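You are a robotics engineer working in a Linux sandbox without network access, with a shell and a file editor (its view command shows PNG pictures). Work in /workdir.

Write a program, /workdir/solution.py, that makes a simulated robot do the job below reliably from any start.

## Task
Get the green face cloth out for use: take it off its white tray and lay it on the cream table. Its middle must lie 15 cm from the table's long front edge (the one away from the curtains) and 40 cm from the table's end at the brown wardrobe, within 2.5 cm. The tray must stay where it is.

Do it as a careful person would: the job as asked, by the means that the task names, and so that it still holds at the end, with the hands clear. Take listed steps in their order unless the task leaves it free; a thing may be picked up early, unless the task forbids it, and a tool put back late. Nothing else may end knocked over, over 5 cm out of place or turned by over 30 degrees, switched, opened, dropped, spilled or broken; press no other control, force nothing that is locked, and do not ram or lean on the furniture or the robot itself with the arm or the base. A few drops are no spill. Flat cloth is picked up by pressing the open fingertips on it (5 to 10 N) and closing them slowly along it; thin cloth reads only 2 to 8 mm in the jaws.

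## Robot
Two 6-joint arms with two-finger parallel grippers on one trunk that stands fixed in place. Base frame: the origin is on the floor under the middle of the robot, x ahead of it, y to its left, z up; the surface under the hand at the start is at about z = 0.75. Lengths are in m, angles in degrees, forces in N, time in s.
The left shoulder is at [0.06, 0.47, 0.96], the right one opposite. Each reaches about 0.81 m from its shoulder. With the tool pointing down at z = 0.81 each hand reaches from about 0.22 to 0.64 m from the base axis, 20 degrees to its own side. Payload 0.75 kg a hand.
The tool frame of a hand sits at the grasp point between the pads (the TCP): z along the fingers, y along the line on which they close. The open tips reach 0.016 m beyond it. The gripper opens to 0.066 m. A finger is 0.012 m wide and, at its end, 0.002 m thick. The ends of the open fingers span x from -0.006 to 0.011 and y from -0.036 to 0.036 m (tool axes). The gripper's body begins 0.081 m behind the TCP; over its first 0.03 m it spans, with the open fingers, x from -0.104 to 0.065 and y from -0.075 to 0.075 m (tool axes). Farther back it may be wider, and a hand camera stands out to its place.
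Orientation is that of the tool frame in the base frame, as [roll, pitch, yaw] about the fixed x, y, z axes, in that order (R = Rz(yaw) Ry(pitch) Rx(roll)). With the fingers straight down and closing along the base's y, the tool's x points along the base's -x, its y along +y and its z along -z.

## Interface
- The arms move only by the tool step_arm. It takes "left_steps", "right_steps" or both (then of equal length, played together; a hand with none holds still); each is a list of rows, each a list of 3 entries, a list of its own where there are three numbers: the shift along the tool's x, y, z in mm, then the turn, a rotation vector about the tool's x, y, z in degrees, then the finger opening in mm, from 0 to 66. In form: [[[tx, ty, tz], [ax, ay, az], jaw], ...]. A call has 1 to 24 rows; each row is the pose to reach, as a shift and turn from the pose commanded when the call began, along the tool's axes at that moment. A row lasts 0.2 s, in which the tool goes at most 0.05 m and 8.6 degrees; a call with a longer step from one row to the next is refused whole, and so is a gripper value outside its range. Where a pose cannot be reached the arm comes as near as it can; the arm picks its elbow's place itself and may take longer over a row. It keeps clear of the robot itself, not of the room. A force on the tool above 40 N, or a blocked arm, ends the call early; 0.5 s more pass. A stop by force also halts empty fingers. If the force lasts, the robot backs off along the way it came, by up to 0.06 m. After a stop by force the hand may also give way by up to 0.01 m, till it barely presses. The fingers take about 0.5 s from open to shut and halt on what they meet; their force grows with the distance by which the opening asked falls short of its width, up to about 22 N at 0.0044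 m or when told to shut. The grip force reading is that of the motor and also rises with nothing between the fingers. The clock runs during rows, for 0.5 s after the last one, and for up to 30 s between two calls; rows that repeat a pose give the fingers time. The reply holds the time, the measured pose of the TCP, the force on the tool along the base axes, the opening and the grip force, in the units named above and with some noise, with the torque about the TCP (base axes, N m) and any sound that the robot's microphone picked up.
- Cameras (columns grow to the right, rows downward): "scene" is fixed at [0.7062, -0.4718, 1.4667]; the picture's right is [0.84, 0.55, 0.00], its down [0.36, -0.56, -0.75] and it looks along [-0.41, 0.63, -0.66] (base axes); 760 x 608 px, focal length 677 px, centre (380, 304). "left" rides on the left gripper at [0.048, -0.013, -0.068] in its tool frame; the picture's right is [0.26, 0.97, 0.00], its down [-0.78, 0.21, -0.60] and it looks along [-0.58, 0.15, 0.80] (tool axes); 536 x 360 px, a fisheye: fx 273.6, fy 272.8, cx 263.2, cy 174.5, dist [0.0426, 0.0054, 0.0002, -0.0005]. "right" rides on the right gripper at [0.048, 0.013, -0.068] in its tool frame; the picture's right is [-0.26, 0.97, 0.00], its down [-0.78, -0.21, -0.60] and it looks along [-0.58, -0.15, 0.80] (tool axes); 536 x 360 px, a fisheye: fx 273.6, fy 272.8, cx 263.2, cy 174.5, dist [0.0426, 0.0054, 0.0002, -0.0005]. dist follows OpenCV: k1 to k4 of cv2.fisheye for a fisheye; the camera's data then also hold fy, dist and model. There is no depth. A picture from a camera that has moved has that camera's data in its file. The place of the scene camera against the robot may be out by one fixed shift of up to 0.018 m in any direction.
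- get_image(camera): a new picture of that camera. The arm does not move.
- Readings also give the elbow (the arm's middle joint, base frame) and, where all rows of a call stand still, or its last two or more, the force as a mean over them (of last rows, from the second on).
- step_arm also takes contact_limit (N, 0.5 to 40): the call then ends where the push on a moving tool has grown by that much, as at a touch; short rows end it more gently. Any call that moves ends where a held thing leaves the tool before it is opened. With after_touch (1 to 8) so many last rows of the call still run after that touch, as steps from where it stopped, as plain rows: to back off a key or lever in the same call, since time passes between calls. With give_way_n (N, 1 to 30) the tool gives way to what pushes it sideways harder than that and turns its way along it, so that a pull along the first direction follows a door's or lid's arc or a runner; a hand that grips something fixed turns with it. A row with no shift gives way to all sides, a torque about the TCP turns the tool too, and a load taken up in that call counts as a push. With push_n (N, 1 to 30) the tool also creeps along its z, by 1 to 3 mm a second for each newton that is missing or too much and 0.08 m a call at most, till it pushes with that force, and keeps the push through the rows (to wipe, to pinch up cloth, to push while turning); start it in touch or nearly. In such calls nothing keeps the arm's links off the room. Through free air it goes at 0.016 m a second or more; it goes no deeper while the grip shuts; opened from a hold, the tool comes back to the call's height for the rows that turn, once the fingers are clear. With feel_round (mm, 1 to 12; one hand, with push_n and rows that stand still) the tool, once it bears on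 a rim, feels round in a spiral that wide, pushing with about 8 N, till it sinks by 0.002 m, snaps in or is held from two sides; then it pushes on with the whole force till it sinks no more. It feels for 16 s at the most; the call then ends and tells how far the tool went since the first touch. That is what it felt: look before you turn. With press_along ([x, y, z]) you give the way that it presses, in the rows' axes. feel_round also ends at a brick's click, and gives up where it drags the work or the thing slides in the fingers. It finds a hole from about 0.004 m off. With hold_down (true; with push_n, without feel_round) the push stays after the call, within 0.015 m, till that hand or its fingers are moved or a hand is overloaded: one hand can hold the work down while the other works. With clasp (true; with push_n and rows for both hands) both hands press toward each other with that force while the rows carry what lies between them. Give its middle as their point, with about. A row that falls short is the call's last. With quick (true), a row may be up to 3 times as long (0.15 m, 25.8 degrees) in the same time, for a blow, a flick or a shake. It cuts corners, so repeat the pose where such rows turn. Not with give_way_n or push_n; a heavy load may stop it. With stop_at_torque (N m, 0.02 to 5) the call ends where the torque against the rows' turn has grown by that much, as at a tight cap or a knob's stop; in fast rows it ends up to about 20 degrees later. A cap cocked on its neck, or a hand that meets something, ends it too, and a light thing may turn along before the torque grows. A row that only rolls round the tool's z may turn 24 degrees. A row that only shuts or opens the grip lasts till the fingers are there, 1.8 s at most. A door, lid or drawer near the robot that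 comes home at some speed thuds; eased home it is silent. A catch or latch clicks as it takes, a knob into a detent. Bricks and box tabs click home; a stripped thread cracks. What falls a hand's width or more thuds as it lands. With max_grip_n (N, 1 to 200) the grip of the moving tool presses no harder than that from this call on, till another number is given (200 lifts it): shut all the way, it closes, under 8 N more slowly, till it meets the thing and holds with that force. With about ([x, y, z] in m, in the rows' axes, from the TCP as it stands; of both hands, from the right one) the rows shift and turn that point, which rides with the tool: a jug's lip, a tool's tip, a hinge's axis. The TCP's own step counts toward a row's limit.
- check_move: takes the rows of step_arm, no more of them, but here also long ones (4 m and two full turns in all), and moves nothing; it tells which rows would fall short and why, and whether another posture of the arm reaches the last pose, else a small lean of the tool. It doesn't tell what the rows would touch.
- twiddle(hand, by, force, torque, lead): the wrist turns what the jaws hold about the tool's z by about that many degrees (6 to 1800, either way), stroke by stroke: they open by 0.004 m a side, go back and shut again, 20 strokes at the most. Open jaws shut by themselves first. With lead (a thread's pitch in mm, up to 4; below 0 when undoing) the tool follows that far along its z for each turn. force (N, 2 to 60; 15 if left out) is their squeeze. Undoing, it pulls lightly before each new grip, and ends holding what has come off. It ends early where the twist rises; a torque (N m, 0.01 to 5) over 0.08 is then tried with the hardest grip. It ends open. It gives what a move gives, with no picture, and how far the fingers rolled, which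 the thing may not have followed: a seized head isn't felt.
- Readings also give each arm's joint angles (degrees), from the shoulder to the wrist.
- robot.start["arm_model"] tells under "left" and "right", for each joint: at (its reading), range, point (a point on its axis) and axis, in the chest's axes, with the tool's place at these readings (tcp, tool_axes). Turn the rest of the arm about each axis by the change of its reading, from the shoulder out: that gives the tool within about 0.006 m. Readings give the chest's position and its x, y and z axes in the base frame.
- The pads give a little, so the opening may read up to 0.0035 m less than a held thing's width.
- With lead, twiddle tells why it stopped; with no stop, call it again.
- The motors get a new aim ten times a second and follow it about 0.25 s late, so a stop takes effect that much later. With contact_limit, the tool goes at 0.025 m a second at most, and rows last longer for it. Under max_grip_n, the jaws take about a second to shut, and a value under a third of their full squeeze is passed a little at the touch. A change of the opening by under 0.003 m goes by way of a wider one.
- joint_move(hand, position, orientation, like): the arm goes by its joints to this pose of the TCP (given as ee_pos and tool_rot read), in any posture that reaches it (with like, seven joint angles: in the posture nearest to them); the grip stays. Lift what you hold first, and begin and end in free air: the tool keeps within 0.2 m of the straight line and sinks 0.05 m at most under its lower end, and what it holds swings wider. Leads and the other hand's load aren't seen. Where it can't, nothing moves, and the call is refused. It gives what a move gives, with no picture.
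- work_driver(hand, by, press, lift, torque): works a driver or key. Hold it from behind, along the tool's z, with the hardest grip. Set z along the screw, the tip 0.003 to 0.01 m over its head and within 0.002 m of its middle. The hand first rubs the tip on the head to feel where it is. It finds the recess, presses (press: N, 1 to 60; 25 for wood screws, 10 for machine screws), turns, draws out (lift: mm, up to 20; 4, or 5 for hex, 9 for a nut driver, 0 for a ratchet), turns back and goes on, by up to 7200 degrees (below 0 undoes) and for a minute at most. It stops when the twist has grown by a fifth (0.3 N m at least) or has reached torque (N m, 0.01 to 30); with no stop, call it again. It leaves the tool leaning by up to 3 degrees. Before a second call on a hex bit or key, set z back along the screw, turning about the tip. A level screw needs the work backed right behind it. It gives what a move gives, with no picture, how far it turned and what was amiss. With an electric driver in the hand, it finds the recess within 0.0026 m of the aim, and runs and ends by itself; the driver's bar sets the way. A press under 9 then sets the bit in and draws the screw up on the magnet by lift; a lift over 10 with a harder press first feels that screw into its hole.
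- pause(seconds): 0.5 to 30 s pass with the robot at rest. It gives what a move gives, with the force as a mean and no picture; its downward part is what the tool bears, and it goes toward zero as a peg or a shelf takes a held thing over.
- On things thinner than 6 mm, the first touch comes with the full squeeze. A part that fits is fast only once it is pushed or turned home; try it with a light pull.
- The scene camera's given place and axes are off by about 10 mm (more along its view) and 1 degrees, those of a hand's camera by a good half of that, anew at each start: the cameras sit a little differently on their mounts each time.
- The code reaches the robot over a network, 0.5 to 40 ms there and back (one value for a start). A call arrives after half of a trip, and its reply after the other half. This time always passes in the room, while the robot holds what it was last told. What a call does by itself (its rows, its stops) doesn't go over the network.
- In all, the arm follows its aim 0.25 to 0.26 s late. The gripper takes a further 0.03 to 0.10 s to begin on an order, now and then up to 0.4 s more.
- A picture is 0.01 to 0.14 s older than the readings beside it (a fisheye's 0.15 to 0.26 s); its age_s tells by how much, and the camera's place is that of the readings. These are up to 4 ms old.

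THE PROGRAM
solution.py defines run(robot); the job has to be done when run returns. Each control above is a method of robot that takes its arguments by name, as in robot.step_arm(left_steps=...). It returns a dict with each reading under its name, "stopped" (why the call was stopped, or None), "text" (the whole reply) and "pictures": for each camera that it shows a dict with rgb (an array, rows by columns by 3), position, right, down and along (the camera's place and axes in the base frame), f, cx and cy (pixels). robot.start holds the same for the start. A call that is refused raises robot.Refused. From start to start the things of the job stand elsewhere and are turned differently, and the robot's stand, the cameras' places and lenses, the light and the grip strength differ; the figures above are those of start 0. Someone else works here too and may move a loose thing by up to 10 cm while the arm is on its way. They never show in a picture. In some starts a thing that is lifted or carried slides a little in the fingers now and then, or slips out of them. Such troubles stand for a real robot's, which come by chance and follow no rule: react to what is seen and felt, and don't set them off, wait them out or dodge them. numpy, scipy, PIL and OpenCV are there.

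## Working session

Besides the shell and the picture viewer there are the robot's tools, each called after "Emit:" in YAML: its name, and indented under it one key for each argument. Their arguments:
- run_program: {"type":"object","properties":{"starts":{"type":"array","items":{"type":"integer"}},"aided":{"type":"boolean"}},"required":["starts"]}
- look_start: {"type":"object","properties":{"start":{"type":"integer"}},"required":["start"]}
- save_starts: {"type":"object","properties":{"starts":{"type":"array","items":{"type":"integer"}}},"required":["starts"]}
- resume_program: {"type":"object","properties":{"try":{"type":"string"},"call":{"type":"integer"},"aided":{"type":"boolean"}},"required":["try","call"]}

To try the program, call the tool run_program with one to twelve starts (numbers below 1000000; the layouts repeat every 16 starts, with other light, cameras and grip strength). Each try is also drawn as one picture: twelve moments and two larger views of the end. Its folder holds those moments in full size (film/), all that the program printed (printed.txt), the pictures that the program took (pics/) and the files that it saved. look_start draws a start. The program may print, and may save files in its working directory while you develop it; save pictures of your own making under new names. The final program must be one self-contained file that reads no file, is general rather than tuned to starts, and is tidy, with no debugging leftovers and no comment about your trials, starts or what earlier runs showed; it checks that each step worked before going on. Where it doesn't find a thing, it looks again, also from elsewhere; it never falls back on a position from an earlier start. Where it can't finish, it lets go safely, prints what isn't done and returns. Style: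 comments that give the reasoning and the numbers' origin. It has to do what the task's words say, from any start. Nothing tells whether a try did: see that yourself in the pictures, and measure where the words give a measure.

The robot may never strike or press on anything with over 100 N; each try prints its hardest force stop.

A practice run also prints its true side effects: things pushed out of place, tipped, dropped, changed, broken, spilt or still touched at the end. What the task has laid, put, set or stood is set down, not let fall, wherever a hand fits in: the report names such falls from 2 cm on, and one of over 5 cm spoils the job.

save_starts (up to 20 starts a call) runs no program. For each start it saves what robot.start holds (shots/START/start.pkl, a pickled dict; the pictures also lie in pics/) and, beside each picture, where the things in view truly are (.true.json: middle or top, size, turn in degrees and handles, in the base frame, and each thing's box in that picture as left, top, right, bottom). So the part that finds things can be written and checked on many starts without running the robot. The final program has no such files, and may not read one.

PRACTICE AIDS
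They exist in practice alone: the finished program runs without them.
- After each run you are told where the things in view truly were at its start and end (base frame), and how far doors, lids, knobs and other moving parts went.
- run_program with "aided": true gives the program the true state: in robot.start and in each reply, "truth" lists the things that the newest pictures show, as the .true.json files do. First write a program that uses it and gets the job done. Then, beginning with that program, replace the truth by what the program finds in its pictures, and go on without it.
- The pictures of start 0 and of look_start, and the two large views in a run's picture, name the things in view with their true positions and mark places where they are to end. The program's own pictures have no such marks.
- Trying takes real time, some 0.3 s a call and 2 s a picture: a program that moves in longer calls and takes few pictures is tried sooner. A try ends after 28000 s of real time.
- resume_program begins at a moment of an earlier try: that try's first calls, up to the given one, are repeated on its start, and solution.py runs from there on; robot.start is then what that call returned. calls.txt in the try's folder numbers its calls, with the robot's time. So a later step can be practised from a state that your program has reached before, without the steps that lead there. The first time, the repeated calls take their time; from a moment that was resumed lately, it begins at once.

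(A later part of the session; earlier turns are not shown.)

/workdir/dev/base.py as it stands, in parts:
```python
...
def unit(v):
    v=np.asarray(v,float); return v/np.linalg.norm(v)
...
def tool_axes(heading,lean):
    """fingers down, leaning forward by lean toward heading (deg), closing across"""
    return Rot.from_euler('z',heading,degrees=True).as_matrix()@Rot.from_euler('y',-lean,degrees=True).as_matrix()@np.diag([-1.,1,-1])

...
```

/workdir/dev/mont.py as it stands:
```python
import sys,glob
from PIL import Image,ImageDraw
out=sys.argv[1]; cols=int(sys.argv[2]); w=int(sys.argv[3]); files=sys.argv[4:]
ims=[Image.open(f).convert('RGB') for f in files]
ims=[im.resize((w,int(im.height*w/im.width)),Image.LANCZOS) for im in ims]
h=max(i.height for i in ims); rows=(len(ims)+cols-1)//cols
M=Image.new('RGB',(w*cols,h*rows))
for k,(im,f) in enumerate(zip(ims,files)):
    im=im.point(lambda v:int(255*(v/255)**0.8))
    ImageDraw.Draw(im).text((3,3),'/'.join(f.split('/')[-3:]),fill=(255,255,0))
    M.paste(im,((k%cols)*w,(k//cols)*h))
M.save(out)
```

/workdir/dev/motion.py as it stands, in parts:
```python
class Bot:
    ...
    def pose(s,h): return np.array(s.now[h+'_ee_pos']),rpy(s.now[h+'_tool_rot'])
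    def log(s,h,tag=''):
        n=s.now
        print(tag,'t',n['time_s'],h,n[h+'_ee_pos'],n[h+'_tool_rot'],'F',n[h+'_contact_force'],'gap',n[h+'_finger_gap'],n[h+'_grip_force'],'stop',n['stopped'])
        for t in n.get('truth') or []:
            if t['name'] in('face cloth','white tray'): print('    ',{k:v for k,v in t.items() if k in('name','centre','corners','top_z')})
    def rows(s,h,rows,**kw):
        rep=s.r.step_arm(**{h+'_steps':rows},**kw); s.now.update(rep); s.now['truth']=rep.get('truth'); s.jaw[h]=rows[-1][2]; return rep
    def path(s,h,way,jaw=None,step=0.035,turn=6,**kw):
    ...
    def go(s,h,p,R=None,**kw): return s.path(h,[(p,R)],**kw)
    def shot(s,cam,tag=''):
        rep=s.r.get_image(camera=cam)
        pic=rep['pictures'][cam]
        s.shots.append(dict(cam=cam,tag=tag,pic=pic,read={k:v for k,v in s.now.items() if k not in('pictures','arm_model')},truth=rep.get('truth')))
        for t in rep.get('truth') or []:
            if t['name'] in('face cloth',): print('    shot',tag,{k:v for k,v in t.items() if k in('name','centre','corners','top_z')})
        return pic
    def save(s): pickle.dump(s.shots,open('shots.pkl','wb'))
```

```bash
cd /workdir/dev; cat > e3.py <<'EOF'

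def cloth(b):
    for t in b.shots[-1]['truth']:
        if t['name']=='face cloth': return t
def run(robot):
    b=Bot(robot); h='left'; up=np.array([0,0,1.])
    tab=[t for t in robot.start['truth'] if t['name']=='table front strip'][0]
    dy=tab['top'][1]+0.416
    for c in('left','right','scene'): b.shots.append(dict(cam=c,tag='start',pic=robot.start['pictures'][c],read={k:v for k,v in b.now.items() if k!='pictures'},truth=robot.start['truth']))
    def hold(h): b.rows(h,[[[0,0,0],[0,0,0],b.jaw[h]]])
    try:
        b.go(h,(0.27,0.15,1.05)); b.go(h,(0.26,0.18,1.08),tool_axes(-45,-18)); hold(h); b.shot(h,'cal')
        h='right'
        for p,hd,ln in [((0.33,-0.2,1.08),60,-10),((0.30,-0.15,1.08),100,-5),((0.33,-0.25,1.1),110,-10),((0.3,-0.42,1.1),90,0)]:
            b.go(h,p,tool_axes(hd,ln)); hold(h); b.log(h); b.shot(h,'cal')
        h='left'
        for p,hd,ln in [((0.30,0.10,1.05),-50,-10),((0.31,0.03,1.02),-62,0),((0.27,0.17,0.86),-45,-25),((0.3,0.07,0.88),70,-5),((0.3,0.05,1.02),60,-5),((0.27,0.15,1.02),0,-22),((0.36,0.11,1.0),0,10)]:
            b.go(h,p,tool_axes(hd,ln)); hold(h); b.log(h); b.shot(h,'cal')
        def plan():
            c=cloth(b); C=np.array(c['corners']); m=np.array(c['centre'])
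            e=[C[1]-C[0],C[2]-C[1]]; a=max(e,key=np.linalg.norm); a[2]=0; a=unit(a); a*=np.sign(a[0])
            g=m-0.095*a; g[2]=0.775
            return g,np.degrees(np.arctan2(a[1],a[0]))
        g,hd=plan()
        b.go(h,g+[-0.08,-0.005,0.11],tool_axes(hd,25)); hold(h); b.log(h); b.shot(h,'near')
        g,hd=plan()
        b.go(h,g+[-0.02,0,0.06],tool_axes(hd,33)); hold(h); b.log(h); b.shot(h,'near')
        g,hd=plan()
        b.go(h,g+[-0.005,0,0.025],tool_axes(hd,33),step=0.01); b.log(h)
        p,R=b.pose(h); down=(R.T@[0,0,-1]).tolist()
        rep=b.rows(h,[[[0,0,0],[0,0,0],66]]*10,push_n=6,press_along=down); b.log(h,'press')
        b.shot('left','press')
        rep=b.rows(h,[[[0,0,0],[0,0,0],float(j)] for j in np.linspace(60,0,12)]+[[[0,0,0],[0,0,0],0]]*2,push_n=6,press_along=down); b.log(h,'pinch')
        p,R=b.pose(h)
        b.go(h,p+[0,0,0.08],step=0.015); b.log(h,'lift1')
        b.go(h,p+[0,-0.01,0.215],tool_axes(hd,45),step=0.02); b.log(h,'lift2')
        b.shot('left','hang'); b.shot('right','hang')
        goal=np.array([0.34,-0.15+dy,0.75]); d=unit(goal*[1,1,0]-[0.06,0.47,0]); hd=np.degrees(np.arctan2(d[1],d[0]))
        b.path(h,[((0.45,0.03+dy,1.0),tool_axes(-35,55)),(goal+0.07*d+0.22*up,tool_axes(hd,68))]); b.log(h,'carry')
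        b.shot('right','hang')
        b.go(h,goal+0.075*d+0.18*up,tool_axes(hd,68),step=0.02); b.log(h)
        b.path(h,[(goal+0.04*d+0.13*up,tool_axes(hd,60)),(goal-0.02*d+0.085*up,tool_axes(hd,45))],step=0.015); b.log(h)
        b.path(h,[(goal-0.09*d+0.032*up,tool_axes(hd,33))],step=0.015); b.log(h,'laid')
        b.rows(h,[[[0,0,0],[0,0,0],float(j)] for j in np.linspace(18,66,8)]); b.log(h)
        p,R=b.pose(h)
        b.go(h,p+0.1*up-0.03*d,step=0.02); b.log(h)
        for p,hd,ln in [((0.31,0.03,1.02),-62,0),((0.28,0.12,1.05),-80,-10)]:
            b.go(h,p,tool_axes(hd,ln)); hold(h); b.log(h); b.shot(h,'end')
        b.shot('right','end'); b.shot('scene','end')
    finally:
        b.save()
EOF
cat base.py motion.py e3.py > ../solution.py
```

```text
(no output)
```

Emit:
run_program:
  starts: [1,2,3,5,7,9]
  aided: true

```text
start 1: the program ran to its end; ended at 73 s after 66 calls; force stops 0; side effects: none; picture: runs/005_start1/film.png
truly, at the start (base frame, m): face cloth middle [0.674, 0.142, 0.764]; table front strip top [0.32, -0.416, 0.75], turned -90.0 degrees; kettle lid middle [0.741, -0.153, 0.925], turned -13.0 degrees; steel kettle middle [0.766, -0.158, 0.852], turned -13.0 degrees; kettle base middle [0.739, -0.152, 0.761], turned -13.0 degrees; right wardrobe door middle [0.444, 0.49, 1.231], turned to 0.0 degrees (shut 0.0, open 86.0); white tray middle [0.676, 0.129, 0.758], turned -88.0 degrees; kettle switch middle [0.83, -0.173, 0.943], turned to 0.0 degrees (shut 0.0, open 14.0)
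truly, at the end (base frame, m): face cloth middle [0.344, -0.147, 0.757]; table front strip top [0.32, -0.416, 0.75], turned -90.0 degrees; mug middle [0.515, -0.65, 0.797], turned -125.0 degrees; right wardrobe door middle [0.444, 0.49, 1.231], turned to 0.0 degrees (shut 0.0, open 86.0)
truly, parts that move: right wardrobe door turns from 0 (shut) to 86 (open) degrees: 0 at the start, 0 to 0 on the way, 0 at the end; kettle switch turns from 0 (shut) to 14 (open) degrees: 0 at the start, 0 to 0 on the way, 0 at the end
84], [0.347, -0.286, 0.759]], 'top_z': 0.821}
     {'name': 'white tray', 'centre': [0.676, 0.13, 0.758]}
laid t 59.6 left [0.3029, -0.069, 0.7856] [179.9, 33.5, 114.4] F [6.9, -15.9, -8.9] gap 0.0121 27.4 stop None
     {'name': 'face cloth', 'centre': [0.345, -0.151, 0.762], 'corners': [[0.453, -0.241, 0.76], [0.331, -0.034, 0.762], [0.261, -0.054, 0.753], [0.343, -0.285, 0.76]], 'top_z': 0.798}
     {'name': 'white tray', 'centre': [0.676, 0.13, 0.758]}
 t 66.7 left [0.3023, -0.0664, 0.786] [179.6, 33.3, 113.7] F [6.1, -10.9, -7.4] gap 0.0656 0.0 stop None
     {'name': 'face cloth', 'centre': [0.344, -0.147, 0.757], 'corners': [[0.453, -0.24, 0.76], [0.344, -0.013, 0.764], [0.234, -0.059, 0.754], [0.343, -0.285, 0.76]], 'top_z': 0.77}
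     {'name': 'white tray', 'centre': [0.676, 0.13, 0.758]}
 t 68.4 left [0.2908, -0.0426, 0.8852] [179.6, 33.6, 113.6] F [6.1, -15.7, -5.4] gap 0.0656 0.1 stop None
     {'name': 'face cloth', 'centre': [0.344, -0.147, 0.757], 'corners': [[0.453, -0.24, 0.76], [0.344, -0.013, 0.764], [0.234, -0.059, 0.754], [0.343, -0.285, 0.76]], 'top_z': 0.77}
     {'name': 'white tray', 'centre': [0.676, 0.13, 0.758]}
 t 70.9 left [0.3092, 0.0343, 1.0343] [-179.6, 1.6, 118.3] F [-12.3, 19.8, -8.6] gap 0.0656 0.0 stop None
     {'name': 'face cloth', 'centre': [0.344, -0.147, 0.757], 'corners': [[0.453, -0.24, 0.76], [0.344, -0.013, 0.764], [0.234, -0.059, 0.754], [0.343, -0.285, 0.76]], 'top_z': 0.77}
    shot end {'name': 'face cloth', 'centre': [0.344, -0.147, 0.757], 'corners': [[0.453, -0.24, 0.76], [0.344, -0.013, 0.764], [0.234, -0.059, 0.754], [0.343, -0.285, 0.76]], 'top_z': 0.77}
 t 72.9 left [0.2817, 0.1145, 1.0404] [-179.7, -11.4, 100.0] F [9.1, -17.5, 3.3] gap 0.0656 0.1 stop None
     {'name': 'face cloth', 'centre': [0.344, -0.147, 0.757], 'corners': [[0.453, -0.24, 0.76], [0.344, -0.013, 0.764], [0.234, -0.059, 0.754], [0.343, -0.285, 0.76]], 'top_z': 0.77}
    shot end {'name': 'face cloth', 'centre': [0.344, -0.147, 0.757], 'corners': [[0.453, -0.24, 0.76], [0.344, -0.013, 0.764], [0.234, -0.059, 0.754], [0.343, -0.285, 0.76]], 'top_z': 0.77}
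    shot end {'name': 'face cloth', 'centre': [0.344, -0.147, 0.757], 'corners': [[0.453, -0.24, 0.76], [0.344, -0.013, 0.764], [0.234, -0.059, 0.754], [0.343, -0.285, 0.76]], 'top_z': 0.77}
    shot end {'name': 'face cloth', 'centre': [0.344, -0.147, 0.757], 'corners': [[0.453, -0.24, 0.76], [0.344, -0.013, 0.764], [0.234, -0.059, 0.754], [0.343, -0.285, 0.76]], 'top_z': 0.77}

start 2: the program ran to its end; ended at 70 s after 66 calls; force stops 0; side effects: none; picture: runs/005_start2/film.png
truly, at the start (base frame, m): face cloth middle [0.674, 0.143, 0.764]; table front strip top [0.32, -0.416, 0.75], turned -90.0 degrees; white tray middle [0.676, 0.129, 0.758], turned -87.0 degrees; right wardrobe door middle [0.444, 0.49, 1.231], turned to 0.0 degrees (shut 0.0, open 86.0); kettle lid middle [0.741, -0.153, 0.925], turned -13.0 degrees
truly, at the end (base frame, m): face cloth middle [0.346, -0.148, 0.757]; table front strip top [0.32, -0.416, 0.75], turned -90.0 degrees; mug middle [0.515, -0.65, 0.797], turned -125.0 degrees
truly, parts that move: right wardrobe door turns from 0 (shut) to 86 (open) degrees: 0 at the start, 0 to 0 on the way, 0 at the end; kettle switch turns from 0 (shut) to 14 (open) degrees: 0 at the start, 0 to 0 on the way, 0 at the end
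88, 0.76]], 'top_z': 0.822}
     {'name': 'white tray', 'centre': [0.676, 0.129, 0.758]}
laid t 61.3 left [0.3031, -0.0676, 0.7842] [179.8, 33.1, 114.5] F [8.5, -16.1, -9.3] gap 0.0132 19.3 stop None
     {'name': 'face cloth', 'centre': [0.347, -0.151, 0.762], 'corners': [[0.458, -0.238, 0.76], [0.33, -0.035, 0.764], [0.263, -0.056, 0.752], [0.349, -0.285, 0.76]], 'top_z': 0.799}
     {'name': 'white tray', 'centre': [0.676, 0.129, 0.758]}
 t 63.9 left [0.3017, -0.0671, 0.7843] [179.6, 32.9, 114.1] F [5.1, -11.6, -7.0] gap 0.0659 0.0 stop None
     {'name': 'face cloth', 'centre': [0.346, -0.148, 0.757], 'corners': [[0.457, -0.238, 0.759], [0.34, -0.013, 0.755], [0.234, -0.063, 0.754], [0.349, -0.285, 0.76]], 'top_z': 0.772}
     {'name': 'white tray', 'centre': [0.676, 0.129, 0.758]}
 t 65.7 left [0.2894, -0.0395, 0.884] [179.5, 33.5, 113.7] F [6.3, -15.6, -5.3] gap 0.0659 0.0 stop None
     {'name': 'face cloth', 'centre': [0.346, -0.148, 0.757], 'corners': [[0.457, -0.238, 0.759], [0.34, -0.013, 0.755], [0.234, -0.063, 0.754], [0.349, -0.285, 0.76]], 'top_z': 0.772}
     {'name': 'white tray', 'centre': [0.676, 0.129, 0.758]}
 t 68.1 left [0.3099, 0.0338, 1.0403] [-179.4, 1.7, 118.4] F [-12.7, 19.4, -9.4] gap 0.0659 0.0 stop None
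     {'name': 'face cloth', 'centre': [0.346, -0.148, 0.757], 'corners': [[0.457, -0.238, 0.759], [0.34, -0.013, 0.755], [0.234, -0.063, 0.754], [0.349, -0.285, 0.76]], 'top_z': 0.772}
    shot end {'name': 'face cloth', 'centre': [0.346, -0.148, 0.757], 'corners': [[0.457, -0.238, 0.759], [0.34, -0.013, 0.755], [0.234, -0.063, 0.754], [0.349, -0.285, 0.76]], 'top_z': 0.772}
 t 70.3 left [0.284, 0.1149, 1.039] [-179.5, -11.6, 99.9] F [6.9, -11.8, -0.3] gap 0.0659 0.1 stop None
     {'name': 'face cloth', 'centre': [0.346, -0.148, 0.757], 'corners': [[0.457, -0.238, 0.759], [0.34, -0.013, 0.755], [0.234, -0.063, 0.754], [0.349, -0.285, 0.76]], 'top_z': 0.772}
    shot end {'name': 'face cloth', 'centre': [0.346, -0.148, 0.757], 'corners': [[0.457, -0.238, 0.759], [0.34, -0.013, 0.755], [0.234, -0.063, 0.754], [0.349, -0.285, 0.76]], 'top_z': 0.772}
    shot end {'name': 'face cloth', 'centre': [0.346, -0.148, 0.757], 'corners': [[0.457, -0.238, 0.759], [0.34, -0.013, 0.755], [0.234, -0.063, 0.754], [0.349, -0.285, 0.76]], 'top_z': 0.772}
    shot end {'name': 'face cloth', 'centre': [0.346, -0.148, 0.757], 'corners': [[0.457, -0.238, 0.759], [0.34, -0.013, 0.755], [0.234, -0.063, 0.754], [0.349, -0.285, 0.76]], 'top_z': 0.772}

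start 3: the program ran to its end; ended at 76 s after 66 calls; force stops 0; side effects: none; picture: runs/005_start3/film.png
truly, at the start (base frame, m): face cloth middle [0.674, 0.143, 0.764]; table front strip top [0.32, -0.416, 0.75], turned -90.0 degrees; kettle lid middle [0.741, -0.153, 0.925], turned -13.0 degrees; right wardrobe door middle [0.444, 0.49, 1.231], turned to 0.0 degrees (shut 0.0, open 86.0); steel kettle middle [0.766, -0.158, 0.852], turned -13.0 degrees; white tray middle [0.676, 0.129, 0.758], turned -87.0 degrees; kettle base middle [0.739, -0.152, 0.761], turned -13.0 degrees; kettle switch middle [0.83, -0.173, 0.943], turned to 0.0 degrees (shut 0.0, open 14.0)
truly, at the end (base frame, m): face cloth middle [0.35, -0.134, 0.757]; table front strip top [0.32, -0.416, 0.75], turned -90.0 degrees; right wardrobe door middle [0.444, 0.49, 1.231], turned to 0.0 degrees (shut 0.0, open 86.0); mug middle [0.515, -0.65, 0.797], turned -125.0 degrees
truly, parts that move: right wardrobe door turns from 0 (shut) to 86 (open) degrees: 0 at the start, 0 to 0 on the way, 0 at the end; kettle switch turns from 0 (shut) to 14 (open) degrees: 0 at the start, 0 to 0 on the way, 0 at the end
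, 0.764]], 'top_z': 0.819}
     {'name': 'white tray', 'centre': [0.675, 0.132, 0.758]}
laid t 62.2 left [0.301, -0.0675, 0.7851] [-179.5, 32.9, 114.2] F [3.7, -9.0, -8.9] gap 0.0099 26.8 stop None
     {'name': 'face cloth', 'centre': [0.352, -0.134, 0.759], 'corners': [[0.476, -0.193, 0.761], [0.307, -0.023, 0.767], [0.241, -0.059, 0.752], [0.387, -0.267, 0.76]], 'top_z': 0.787}
     {'name': 'white tray', 'centre': [0.675, 0.132, 0.758]}
 t 69.7 left [0.302, -0.0663, 0.7867] [-179.7, 32.8, 114.2] F [4.8, -10.1, -6.4] gap 0.066 0.2 stop None
     {'name': 'face cloth', 'centre': [0.35, -0.134, 0.757], 'corners': [[0.477, -0.196, 0.761], [0.323, -0.004, 0.763], [0.225, -0.073, 0.753], [0.387, -0.269, 0.76]], 'top_z': 0.772}
     {'name': 'white tray', 'centre': [0.675, 0.132, 0.758]}
 t 71.5 left [0.2908, -0.0414, 0.8862] [180.0, 33.4, 114.1] F [8.1, -15.6, -4.4] gap 0.066 0.0 stop None
     {'name': 'face cloth', 'centre': [0.35, -0.134, 0.757], 'corners': [[0.477, -0.196, 0.761], [0.323, -0.004, 0.763], [0.225, -0.073, 0.753], [0.387, -0.269, 0.76]], 'top_z': 0.772}
     {'name': 'white tray', 'centre': [0.675, 0.132, 0.758]}
 t 73.9 left [0.3062, 0.0329, 1.0365] [-179.5, 1.2, 117.7] F [-12.9, 20.5, -10.9] gap 0.066 0.0 stop None
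     {'name': 'face cloth', 'centre': [0.35, -0.134, 0.757], 'corners': [[0.477, -0.196, 0.761], [0.323, -0.004, 0.763], [0.225, -0.073, 0.753], [0.387, -0.269, 0.76]], 'top_z': 0.772}
    shot end {'name': 'face cloth', 'centre': [0.35, -0.134, 0.757], 'corners': [[0.477, -0.196, 0.761], [0.323, -0.004, 0.763], [0.225, -0.073, 0.753], [0.387, -0.269, 0.76]], 'top_z': 0.772}
 t 76.2 left [0.2825, 0.1173, 1.0388] [-179.9, -11.0, 100.2] F [8.4, -14.2, 2.3] gap 0.066 0.0 stop None
     {'name': 'face cloth', 'centre': [0.35, -0.134, 0.757], 'corners': [[0.477, -0.196, 0.761], [0.323, -0.004, 0.763], [0.225, -0.073, 0.753], [0.387, -0.269, 0.76]], 'top_z': 0.772}
    shot end {'name': 'face cloth', 'centre': [0.35, -0.134, 0.757], 'corners': [[0.477, -0.196, 0.761], [0.323, -0.004, 0.763], [0.225, -0.073, 0.753], [0.387, -0.269, 0.76]], 'top_z': 0.772}
    shot end {'name': 'face cloth', 'centre': [0.35, -0.134, 0.757], 'corners': [[0.477, -0.196, 0.761], [0.323, -0.004, 0.763], [0.225, -0.073, 0.753], [0.387, -0.269, 0.76]], 'top_z': 0.772}
    shot end {'name': 'face cloth', 'centre': [0.35, -0.134, 0.757], 'corners': [[0.477, -0.196, 0.761], [0.323, -0.004, 0.763], [0.225, -0.073, 0.753], [0.387, -0.269, 0.76]], 'top_z': 0.772}

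start 5: the program ran to its end; ended at 69 s after 66 calls; force stops 0; side effects: none; picture: runs/005_start5/film.png
truly, at the start (base frame, m): face cloth middle [0.674, 0.192, 0.764]; table front strip top [0.32, -0.366, 0.75], turned -90.0 degrees; kettle lid middle [0.741, -0.103, 0.925], turned -13.0 degrees; right wardrobe door middle [0.444, 0.54, 1.231], turned to 0.0 degrees (shut 0.0, open 86.0); bottle cap middle [0.724, -0.35, 0.955], turned 162.0 degrees; steel kettle middle [0.766, -0.108, 0.852], turned -13.0 degrees
truly, at the end (base frame, m): face cloth middle [0.342, -0.102, 0.757]; table front strip top [0.32, -0.366, 0.75], turned -90.0 degrees; mug middle [0.515, -0.6, 0.797], turned -125.0 degrees
truly, parts that move: right wardrobe door turns from 0 (shut) to 86 (open) degrees: 0 at the start, 0 to 0 on the way, 0 at the end; kettle switch turns from 0 (shut) to 14 (open) degrees: 0 at the start, 0 to 0 on the way, 0 at the end
1, -0.234, 0.761]], 'top_z': 0.817}
     {'name': 'white tray', 'centre': [0.676, 0.179, 0.758]}
laid t 60.4 left [0.3012, -0.0217, 0.7879] [-179.9, 33.6, 116.3] F [4.9, -13.3, -8.5] gap 0.0127 22.5 stop None
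     {'name': 'face cloth', 'centre': [0.342, -0.104, 0.761], 'corners': [[0.451, -0.194, 0.757], [0.328, 0.017, 0.763], [0.264, -0.007, 0.752], [0.34, -0.238, 0.761]], 'top_z': 0.798}
     {'name': 'white tray', 'centre': [0.676, 0.179, 0.758]}
 t 62.9 left [0.3004, -0.0199, 0.7875] [179.8, 33.1, 116.2] F [4.5, -11.4, -7.1] gap 0.066 0.1 stop None
     {'name': 'face cloth', 'centre': [0.342, -0.102, 0.757], 'corners': [[0.451, -0.196, 0.757], [0.343, 0.032, 0.766], [0.233, -0.015, 0.753], [0.34, -0.238, 0.761]], 'top_z': 0.768}
     {'name': 'white tray', 'centre': [0.676, 0.179, 0.758]}
 t 64.6 left [0.2883, 0.0065, 0.8874] [179.7, 33.4, 116.2] F [7.0, -12.6, -5.4] gap 0.066 0.0 stop None
     {'name': 'face cloth', 'centre': [0.342, -0.102, 0.757], 'corners': [[0.45, -0.196, 0.757], [0.343, 0.032, 0.766], [0.233, -0.014, 0.753], [0.34, -0.238, 0.761]], 'top_z': 0.768}
     {'name': 'white tray', 'centre': [0.676, 0.179, 0.758]}
 t 67.1 left [0.3061, 0.0315, 1.0333] [-179.8, 1.3, 117.6] F [-11.4, 19.5, -8.8] gap 0.066 0.1 stop None
     {'name': 'face cloth', 'centre': [0.342, -0.102, 0.757], 'corners': [[0.45, -0.196, 0.757], [0.343, 0.032, 0.766], [0.233, -0.014, 0.753], [0.34, -0.238, 0.761]], 'top_z': 0.768}
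    shot end {'name': 'face cloth', 'centre': [0.342, -0.102, 0.757], 'corners': [[0.45, -0.196, 0.757], [0.343, 0.032, 0.766], [0.233, -0.014, 0.753], [0.34, -0.238, 0.761]], 'top_z': 0.768}
 t 69.1 left [0.2835, 0.116, 1.0378] [-179.3, -11.1, 100.0] F [9.7, -17.6, 2.8] gap 0.066 0.1 stop None
     {'name': 'face cloth', 'centre': [0.342, -0.102, 0.757], 'corners': [[0.45, -0.196, 0.757], [0.343, 0.032, 0.766], [0.233, -0.014, 0.753], [0.34, -0.238, 0.761]], 'top_z': 0.768}
    shot end {'name': 'face cloth', 'centre': [0.342, -0.102, 0.757], 'corners': [[0.45, -0.196, 0.757], [0.343, 0.032, 0.766], [0.233, -0.014, 0.753], [0.34, -0.238, 0.761]], 'top_z': 0.768}
    shot end {'name': 'face cloth', 'centre': [0.342, -0.102, 0.757], 'corners': [[0.45, -0.196, 0.757], [0.343, 0.032, 0.766], [0.233, -0.014, 0.753], [0.34, -0.238, 0.761]], 'top_z': 0.768}
    shot end {'name': 'face cloth', 'centre': [0.342, -0.102, 0.757], 'corners': [[0.45, -0.196, 0.757], [0.343, 0.032, 0.766], [0.233, -0.014, 0.753], [0.34, -0.238, 0.761]], 'top_z': 0.768}

start 7: the program ran to its end; ended at 75 s after 66 calls; force stops 0; side effects: none; picture: runs/005_start7/film.png
truly, at the start (base frame, m): face cloth middle [0.674, 0.142, 0.764]; table front strip top [0.32, -0.416, 0.75], turned -90.0 degrees; kettle lid middle [0.741, -0.153, 0.925], turned -13.0 degrees; right wardrobe door middle [0.444, 0.49, 1.231], turned to 0.0 degrees (shut 0.0, open 86.0); steel kettle middle [0.766, -0.158, 0.852], turned -13.0 degrees
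truly, at the end (base frame, m): face cloth middle [0.338, -0.16, 0.757]; table front strip top [0.32, -0.416, 0.75], turned -90.0 degrees; mug middle [0.515, -0.65, 0.797], turned -125.0 degrees
truly, parts that move: right wardrobe door turns from 0 (shut) to 86 (open) degrees: 0 at the start, 0 to 0 on the way, 0 at the end; kettle switch turns from 0 (shut) to 14 (open) degrees: 0 at the start, 0 to 0 on the way, 0 at the end
.299, 0.759]], 'top_z': 0.821}
     {'name': 'white tray', 'centre': [0.676, 0.129, 0.758]}
laid t 60.6 left [0.3033, -0.0692, 0.7855] [-179.9, 33.5, 114.3] F [7.1, -16.7, -8.7] gap 0.0115 31.0 stop None
     {'name': 'face cloth', 'centre': [0.339, -0.162, 0.76], 'corners': [[0.445, -0.255, 0.76], [0.331, -0.036, 0.762], [0.269, -0.061, 0.752], [0.335, -0.295, 0.761]], 'top_z': 0.795}
     {'name': 'white tray', 'centre': [0.676, 0.129, 0.758]}
 t 68.2 left [0.3032, -0.0677, 0.786] [179.8, 33.4, 114.1] F [4.7, -9.1, -7.9] gap 0.0659 0.1 stop None
     {'name': 'face cloth', 'centre': [0.339, -0.161, 0.758], 'corners': [[0.445, -0.256, 0.76], [0.342, -0.027, 0.764], [0.236, -0.076, 0.753], [0.335, -0.296, 0.76]], 'top_z': 0.773}
     {'name': 'white tray', 'centre': [0.676, 0.129, 0.758]}
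 t 69.9 left [0.2929, -0.0416, 0.8865] [179.7, 33.7, 114.3] F [7.7, -16.2, -5.2] gap 0.0659 0.0 stop None
     {'name': 'face cloth', 'centre': [0.338, -0.16, 0.757], 'corners': [[0.445, -0.256, 0.76], [0.343, -0.026, 0.764], [0.231, -0.071, 0.753], [0.335, -0.296, 0.76]], 'top_z': 0.767}
     {'name': 'white tray', 'centre': [0.676, 0.129, 0.758]}
 t 72.4 left [0.3062, 0.0333, 1.0344] [-179.7, 1.0, 117.6] F [-12.6, 21.0, -10.3] gap 0.0659 0.0 stop None
     {'name': 'face cloth', 'centre': [0.338, -0.16, 0.757], 'corners': [[0.445, -0.256, 0.76], [0.343, -0.026, 0.764], [0.231, -0.071, 0.753], [0.335, -0.296, 0.76]], 'top_z': 0.767}
    shot end {'name': 'face cloth', 'centre': [0.338, -0.16, 0.757], 'corners': [[0.445, -0.256, 0.76], [0.343, -0.026, 0.764], [0.231, -0.071, 0.753], [0.335, -0.296, 0.76]], 'top_z': 0.767}
 t 74.6 left [0.2824, 0.1143, 1.0396] [-179.3, -10.8, 100.1] F [9.7, -18.7, 4.1] gap 0.0659 0.0 stop None
     {'name': 'face cloth', 'centre': [0.338, -0.16, 0.757], 'corners': [[0.445, -0.256, 0.76], [0.343, -0.026, 0.764], [0.231, -0.071, 0.753], [0.335, -0.296, 0.76]], 'top_z': 0.767}
    shot end {'name': 'face cloth', 'centre': [0.338, -0.16, 0.757], 'corners': [[0.445, -0.256, 0.76], [0.343, -0.026, 0.764], [0.231, -0.071, 0.753], [0.335, -0.296, 0.76]], 'top_z': 0.767}
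    shot end {'name': 'face cloth', 'centre': [0.338, -0.16, 0.757], 'corners': [[0.445, -0.256, 0.76], [0.343, -0.026, 0.764], [0.231, -0.071, 0.753], [0.335, -0.296, 0.76]], 'top_z': 0.767}
    shot end {'name': 'face cloth', 'centre': [0.338, -0.16, 0.757], 'corners': [[0.445, -0.256, 0.76], [0.343, -0.026, 0.764], [0.231, -0.071, 0.753], [0.335, -0.296, 0.76]], 'top_z': 0.767}

start 9: the program ran to its end; ended at 76 s after 66 calls; force stops 0; side effects: none; picture: runs/005_start9/film.png
truly, at the start (base frame, m): face cloth middle [0.674, 0.193, 0.764]; table front strip top [0.32, -0.366, 0.75], turned -90.0 degrees; white tray middle [0.676, 0.179, 0.758], turned -87.0 degrees; kettle lid middle [0.741, -0.103, 0.925], turned -13.0 degrees; right wardrobe door middle [0.444, 0.54, 1.231], turned to 0.0 degrees (shut 0.0, open 86.0); steel kettle middle [0.766, -0.108, 0.852], turned -13.0 degrees
truly, at the end (base frame, m): face cloth middle [0.343, -0.097, 0.757]; table front strip top [0.32, -0.366, 0.75], turned -90.0 degrees; bottle cap middle [0.615, -0.389, 0.955], turned 162.0 degrees; water bottle middle [0.615, -0.389, 0.854], turned 162.0 degrees; mug middle [0.515, -0.6, 0.797], turned -125.0 degrees
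truly, parts that move: right wardrobe door turns from 0 (shut) to 86 (open) degrees: 0 at the start, 0 to 0 on the way, 0 at the end; kettle switch turns from 0 (shut) to 14 (open) degrees: 0 at the start, 0 to 0 on the way, 0 at the end
267, 0.752]], 'top_z': 0.823}
     {'name': 'white tray', 'centre': [0.675, 0.182, 0.758]}
laid t 67.0 left [0.3008, -0.0214, 0.7853] [-179.9, 33.4, 116.4] F [7.0, -12.3, -7.4] gap 0.012 28.4 stop None
     {'name': 'face cloth', 'centre': [0.345, -0.1, 0.761], 'corners': [[0.454, -0.186, 0.762], [0.318, 0.016, 0.759], [0.261, -0.003, 0.752], [0.348, -0.239, 0.758]], 'top_z': 0.798}
     {'name': 'white tray', 'centre': [0.675, 0.182, 0.758]}
 t 69.9 left [0.2998, -0.02, 0.7849] [179.5, 32.9, 115.8] F [5.7, -8.5, -8.2] gap 0.0657 0.0 stop None
     {'name': 'face cloth', 'centre': [0.343, -0.097, 0.757], 'corners': [[0.454, -0.185, 0.762], [0.341, 0.038, 0.763], [0.231, -0.014, 0.755], [0.348, -0.239, 0.758]], 'top_z': 0.77}
     {'name': 'white tray', 'centre': [0.675, 0.182, 0.758]}
 t 71.6 left [0.2874, 0.0056, 0.8868] [179.7, 33.2, 116.0] F [6.5, -13.8, -5.6] gap 0.0657 0.1 stop None
     {'name': 'face cloth', 'centre': [0.343, -0.097, 0.757], 'corners': [[0.454, -0.185, 0.762], [0.341, 0.038, 0.763], [0.231, -0.014, 0.755], [0.348, -0.239, 0.758]], 'top_z': 0.77}
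     {'name': 'white tray', 'centre': [0.675, 0.182, 0.758]}
 t 74.0 left [0.3063, 0.0323, 1.032] [-179.6, 1.2, 117.9] F [-12.6, 20.1, -9.4] gap 0.0657 0.0 stop None
     {'name': 'face cloth', 'centre': [0.343, -0.097, 0.757], 'corners': [[0.454, -0.185, 0.762], [0.341, 0.038, 0.763], [0.231, -0.014, 0.755], [0.348, -0.239, 0.758]], 'top_z': 0.77}
    shot end {'name': 'face cloth', 'centre': [0.343, -0.097, 0.757], 'corners': [[0.454, -0.185, 0.762], [0.341, 0.038, 0.763], [0.231, -0.014, 0.755], [0.348, -0.239, 0.758]], 'top_z': 0.77}
 t 76.1 left [0.2826, 0.1148, 1.0392] [-179.7, -11.1, 100.1] F [7.6, -15.1, 1.4] gap 0.0657 0.1 stop None
     {'name': 'face cloth', 'centre': [0.343, -0.097, 0.757], 'corners': [[0.454, -0.185, 0.762], [0.341, 0.038, 0.763], [0.231, -0.014, 0.755], [0.348, -0.239, 0.758]], 'top_z': 0.77}
    shot end {'name': 'face cloth', 'centre': [0.343, -0.097, 0.757], 'corners': [[0.454, -0.185, 0.762], [0.341, 0.038, 0.763], [0.231, -0.014, 0.755], [0.348, -0.239, 0.758]], 'top_z': 0.77}
    shot end {'name': 'face cloth', 'centre': [0.343, -0.097, 0.757], 'corners': [[0.454, -0.185, 0.762], [0.341, 0.038, 0.763], [0.231, -0.014, 0.755], [0.348, -0.239, 0.758]], 'top_z': 0.77}
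    shot end {'name': 'face cloth', 'centre': [0.343, -0.097, 0.757], 'corners': [[0.454, -0.185, 0.762], [0.341, 0.038, 0.763], [0.231, -0.014, 0.755], [0.348, -0.239, 0.758]], 'top_z': 0.77}
```

```bash
cd /workdir; for s in 3 9; do echo == $s; grep -v "shot\b" runs/005_start$s/printed.txt | sed -e "s/'name': //; s/'centre': //; s/'corners'.*'top_z'/top/" | awk '/^ *\{/{printf "%s", $0; next}{printf "\n%s",$0}' | sed -e 's/  */ /g; s/stop None//' | sed -n 13,25p | cut -c1-220; done; python3 dev/mont.py pics/m.png 4 420 $(for s in 1 3 7 9; do ls runs/005_start$s/pics/*left.png | tail -6 | head -4; done)
```

```text
== 3
 t 37.9 left [0.4941, 0.1402, 0.8834] [-179.9, 24.3, 179.6] F [-13.1, 10.4, 1.6] gap 0.0658 0.1  {'face cloth', [0.674, 0.143, 0.764], top: 0.783} {'white tray', [0.676, 0.129, 0.758]}
 t 39.8 left [0.5618, 0.1411, 0.8351] [179.9, 33.2, 179.3] F [-12.2, 9.6, 3.8] gap 0.0658 0.1  {'face cloth', [0.674, 0.143, 0.764], top: 0.783} {'white tray', [0.676, 0.129, 0.758]}
 t 41.2 left [0.5733, 0.1429, 0.8001] [179.8, 33.1, 179.1] F [-14.8, 10.6, 4.2] gap 0.0658 0.1  {'face cloth', [0.674, 0.143, 0.764], top: 0.781} {'white tray', [0.676, 0.129, 0.758]}
press t 43.7 left [0.5772, 0.1408, 0.7952] [-179.7, 34.1, 179.1] F [-10.4, 6.8, 10.0] gap 0.0657 0.1  {'face cloth', [0.675, 0.143, 0.763], top: 0.784} {'white tray', [0.676, 0.129, 0.758]}
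pinch t 48.5 left [0.58, 0.1385, 0.7832] [-178.8, 34.4, 179.8] F [-10.6, 9.4, 10.5] gap 0.0119 33.2  {'face cloth', [0.676, 0.139, 0.762], top: 0.785} {'white tray', [0.675, 0.132, 0.758]}
lift1 t 50.2 left [0.573, 0.1445, 0.8249] [178.5, 31.3, 178.4] F [-2.7, 1.3, -8.3] gap 0.0112 32.5  {'face cloth', [0.66, 0.142, 0.775], top: 0.826} {'white tray', [0.675, 0.132, 0.758]}
lift2 t 52.5 left [0.5793, 0.1307, 0.9968] [-179.7, 44.7, 179.9] F [0.5, 0.9, -8.3] gap 0.0112 31.9  {'face cloth', [0.609, 0.145, 0.898], top: 0.992} {'white tray', [0.675, 0.132, 0.758]}
carry t 56.2 left [0.3704, -0.2096, 0.992] [174.0, 69.5, 108.4] F [-10.2, 25.3, -1.9] gap 0.01 28.0  {'face cloth', [0.404, -0.236, 0.909], top: 1.001}
 t 57.5 left [0.3695, -0.2192, 0.93] [179.4, 67.5, 113.7] F [-9.3, 22.4, 3.1] gap 0.01 27.4  {'face cloth', [0.401, -0.229, 0.848], top: 0.938}
 t 60.3 left [0.3305, -0.1342, 0.8138] [-179.8, 44.4, 114.8] F [9.3, -19.6, -9.2] gap 0.0099 27.1  {'face cloth', [0.374, -0.176, 0.776], top: 0.819} {'white tray', [0.675, 0.132, 0.758]}
laid t 62.2 left [0.301, -0.0675, 0.7851] [-179.5, 32.9, 114.2] F [3.7, -9.0, -8.9] gap 0.0099 26.8  {'face cloth', [0.352, -0.134, 0.759], top: 0.787} {'white tray', [0.675, 0.132, 0.758]}
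 t 69.7 left [0.302, -0.0663, 0.7867] [-179.7, 32.8, 114.2] F [4.8, -10.1, -6.4] gap 0.066 0.2  {'face cloth', [0.35, -0.134, 0.757], top: 0.772} {'white tray', [0.675, 0.132, 0.758]}
 t 71.5 left [0.2908, -0.0414, 0.8862] [180.0, 33.4, 114.1] F [8.1, -15.6, -4.4] gap 0.066 0.0  {'face cloth', [0.35, -0.134, 0.757], top: 0.772} {'white tray', [0.675, 0.132, 0.758]}
== 9
 t 37.4 left [0.4999, 0.1851, 0.8909] [-179.3, 25.2, 179.6] F [0.7, -1.8, 4.4] gap 0.066 0.0  {'face cloth', [0.674, 0.193, 0.764], top: 0.783} {'white tray', [0.676, 0.179, 0.758]}
 t 39.2 left [0.557, 0.1957, 0.8299] [179.5, 32.4, 179.1] F [-12.9, 8.0, 4.1] gap 0.066 0.0  {'face cloth', [0.674, 0.193, 0.764], top: 0.783} {'white tray', [0.676, 0.179, 0.758]}
 t 40.5 left [0.5734, 0.1936, 0.8002] [-180.0, 32.9, 179.4] F [-13.8, 8.0, 5.3] gap 0.066 0.1  {'face cloth', [0.674, 0.193, 0.764], top: 0.783} {'white tray', [0.676, 0.179, 0.758]}
press t 43.1 left [0.5772, 0.1906, 0.7817] [-179.5, 33.8, 179.3] F [-11.4, 6.8, 11.7] gap 0.066 0.0  {'face cloth', [0.675, 0.191, 0.762], top: 0.78} {'white tray', [0.675, 0.182, 0.758]}
pinch t 53.0 left [0.582, 0.1904, 0.7813] [-179.0, 34.9, 179.7] F [-1.7, 0.7, 10.6] gap 0.0128 31.0  {'face cloth', [0.675, 0.191, 0.764], top: 0.794} {'white tray', [0.675, 0.182, 0.758]}
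lift1 t 54.7 left [0.5725, 0.1964, 0.8233] [179.0, 31.6, 178.9] F [-0.5, 1.4, -8.5] gap 0.0123 29.1  {'face cloth', [0.659, 0.192, 0.78], top: 0.837} {'white tray', [0.675, 0.182, 0.758]}
lift2 t 57.0 left [0.5834, 0.1791, 0.9956] [179.4, 44.6, 179.0] F [0.4, 1.2, -7.9] gap 0.0123 29.2  {'face cloth', [0.619, 0.181, 0.913], top: 1.003} {'white tray', [0.675, 0.182, 0.758]}
carry t 60.9 left [0.3723, -0.159, 0.9902] [174.8, 69.9, 112.0] F [-3.3, 9.6, 7.7] gap 0.012 27.8  {'face cloth', [0.396, -0.191, 0.919], top: 1.004}
 t 62.4 left [0.3701, -0.1701, 0.931] [179.8, 66.7, 114.8] F [-2.6, 9.2, 10.1] gap 0.012 28.3  {'face cloth', [0.393, -0.204, 0.86], top: 0.944}
 t 65.1 left [0.3331, -0.0816, 0.8156] [-179.7, 45.2, 116.8] F [7.1, -16.3, -10.1] gap 0.012 28.3  {'face cloth', [0.369, -0.151, 0.775], top: 0.823} {'white tray', [0.675, 0.182, 0.758]}
laid t 67.0 left [0.3008, -0.0214, 0.7853] [-179.9, 33.4, 116.4] F [7.0, -12.3, -7.4] gap 0.012 28.4  {'face cloth', [0.345, -0.1, 0.761], top: 0.798} {'white tray', [0.675, 0.182, 0.758]}
 t 69.9 left [0.2998, -0.02, 0.7849] [179.5, 32.9, 115.8] F [5.7, -8.5, -8.2] gap 0.0657 0.0  {'face cloth', [0.343, -0.097, 0.757], top: 0.77} {'white tray', [0.675, 0.182, 0.758]}
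 t 71.6 left [0.2874, 0.0056, 0.8868] [179.7, 33.2, 116.0] F [6.5, -13.8, -5.6] gap 0.0657 0.1  {'face cloth', [0.343, -0.097, 0.757], top: 0.77} {'white tray', [0.675, 0.182, 0.758]}
```

View /workdir/pics/m.png

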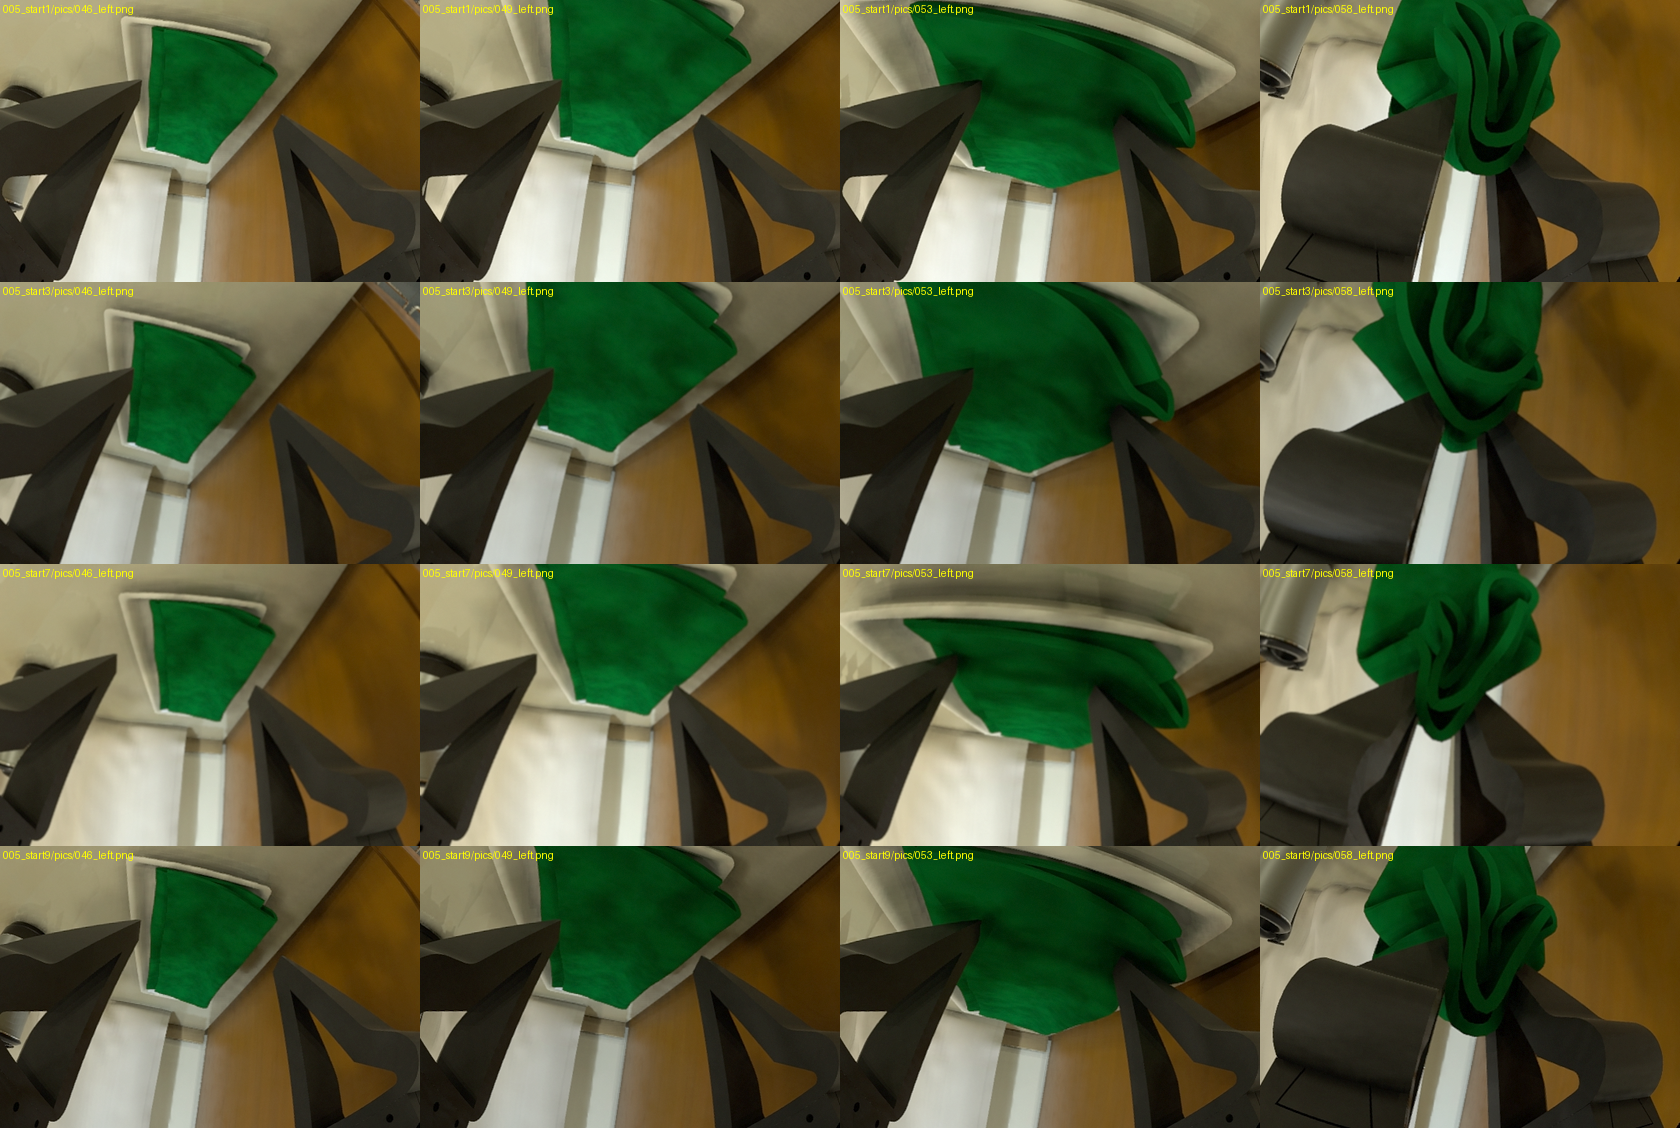

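```bash
cd /workdir; python3 dev/mont.py pics/m.png 4 450 $(ls runs/005_start3/pics/*left.png | sed -n '2,9p') $(ls runs/005_start3/pics/*left.png | tail -2) $(ls runs/005_start3/pics/*right.png | sed -n '2,5p;7,8p')
```

```text
(no output)
```

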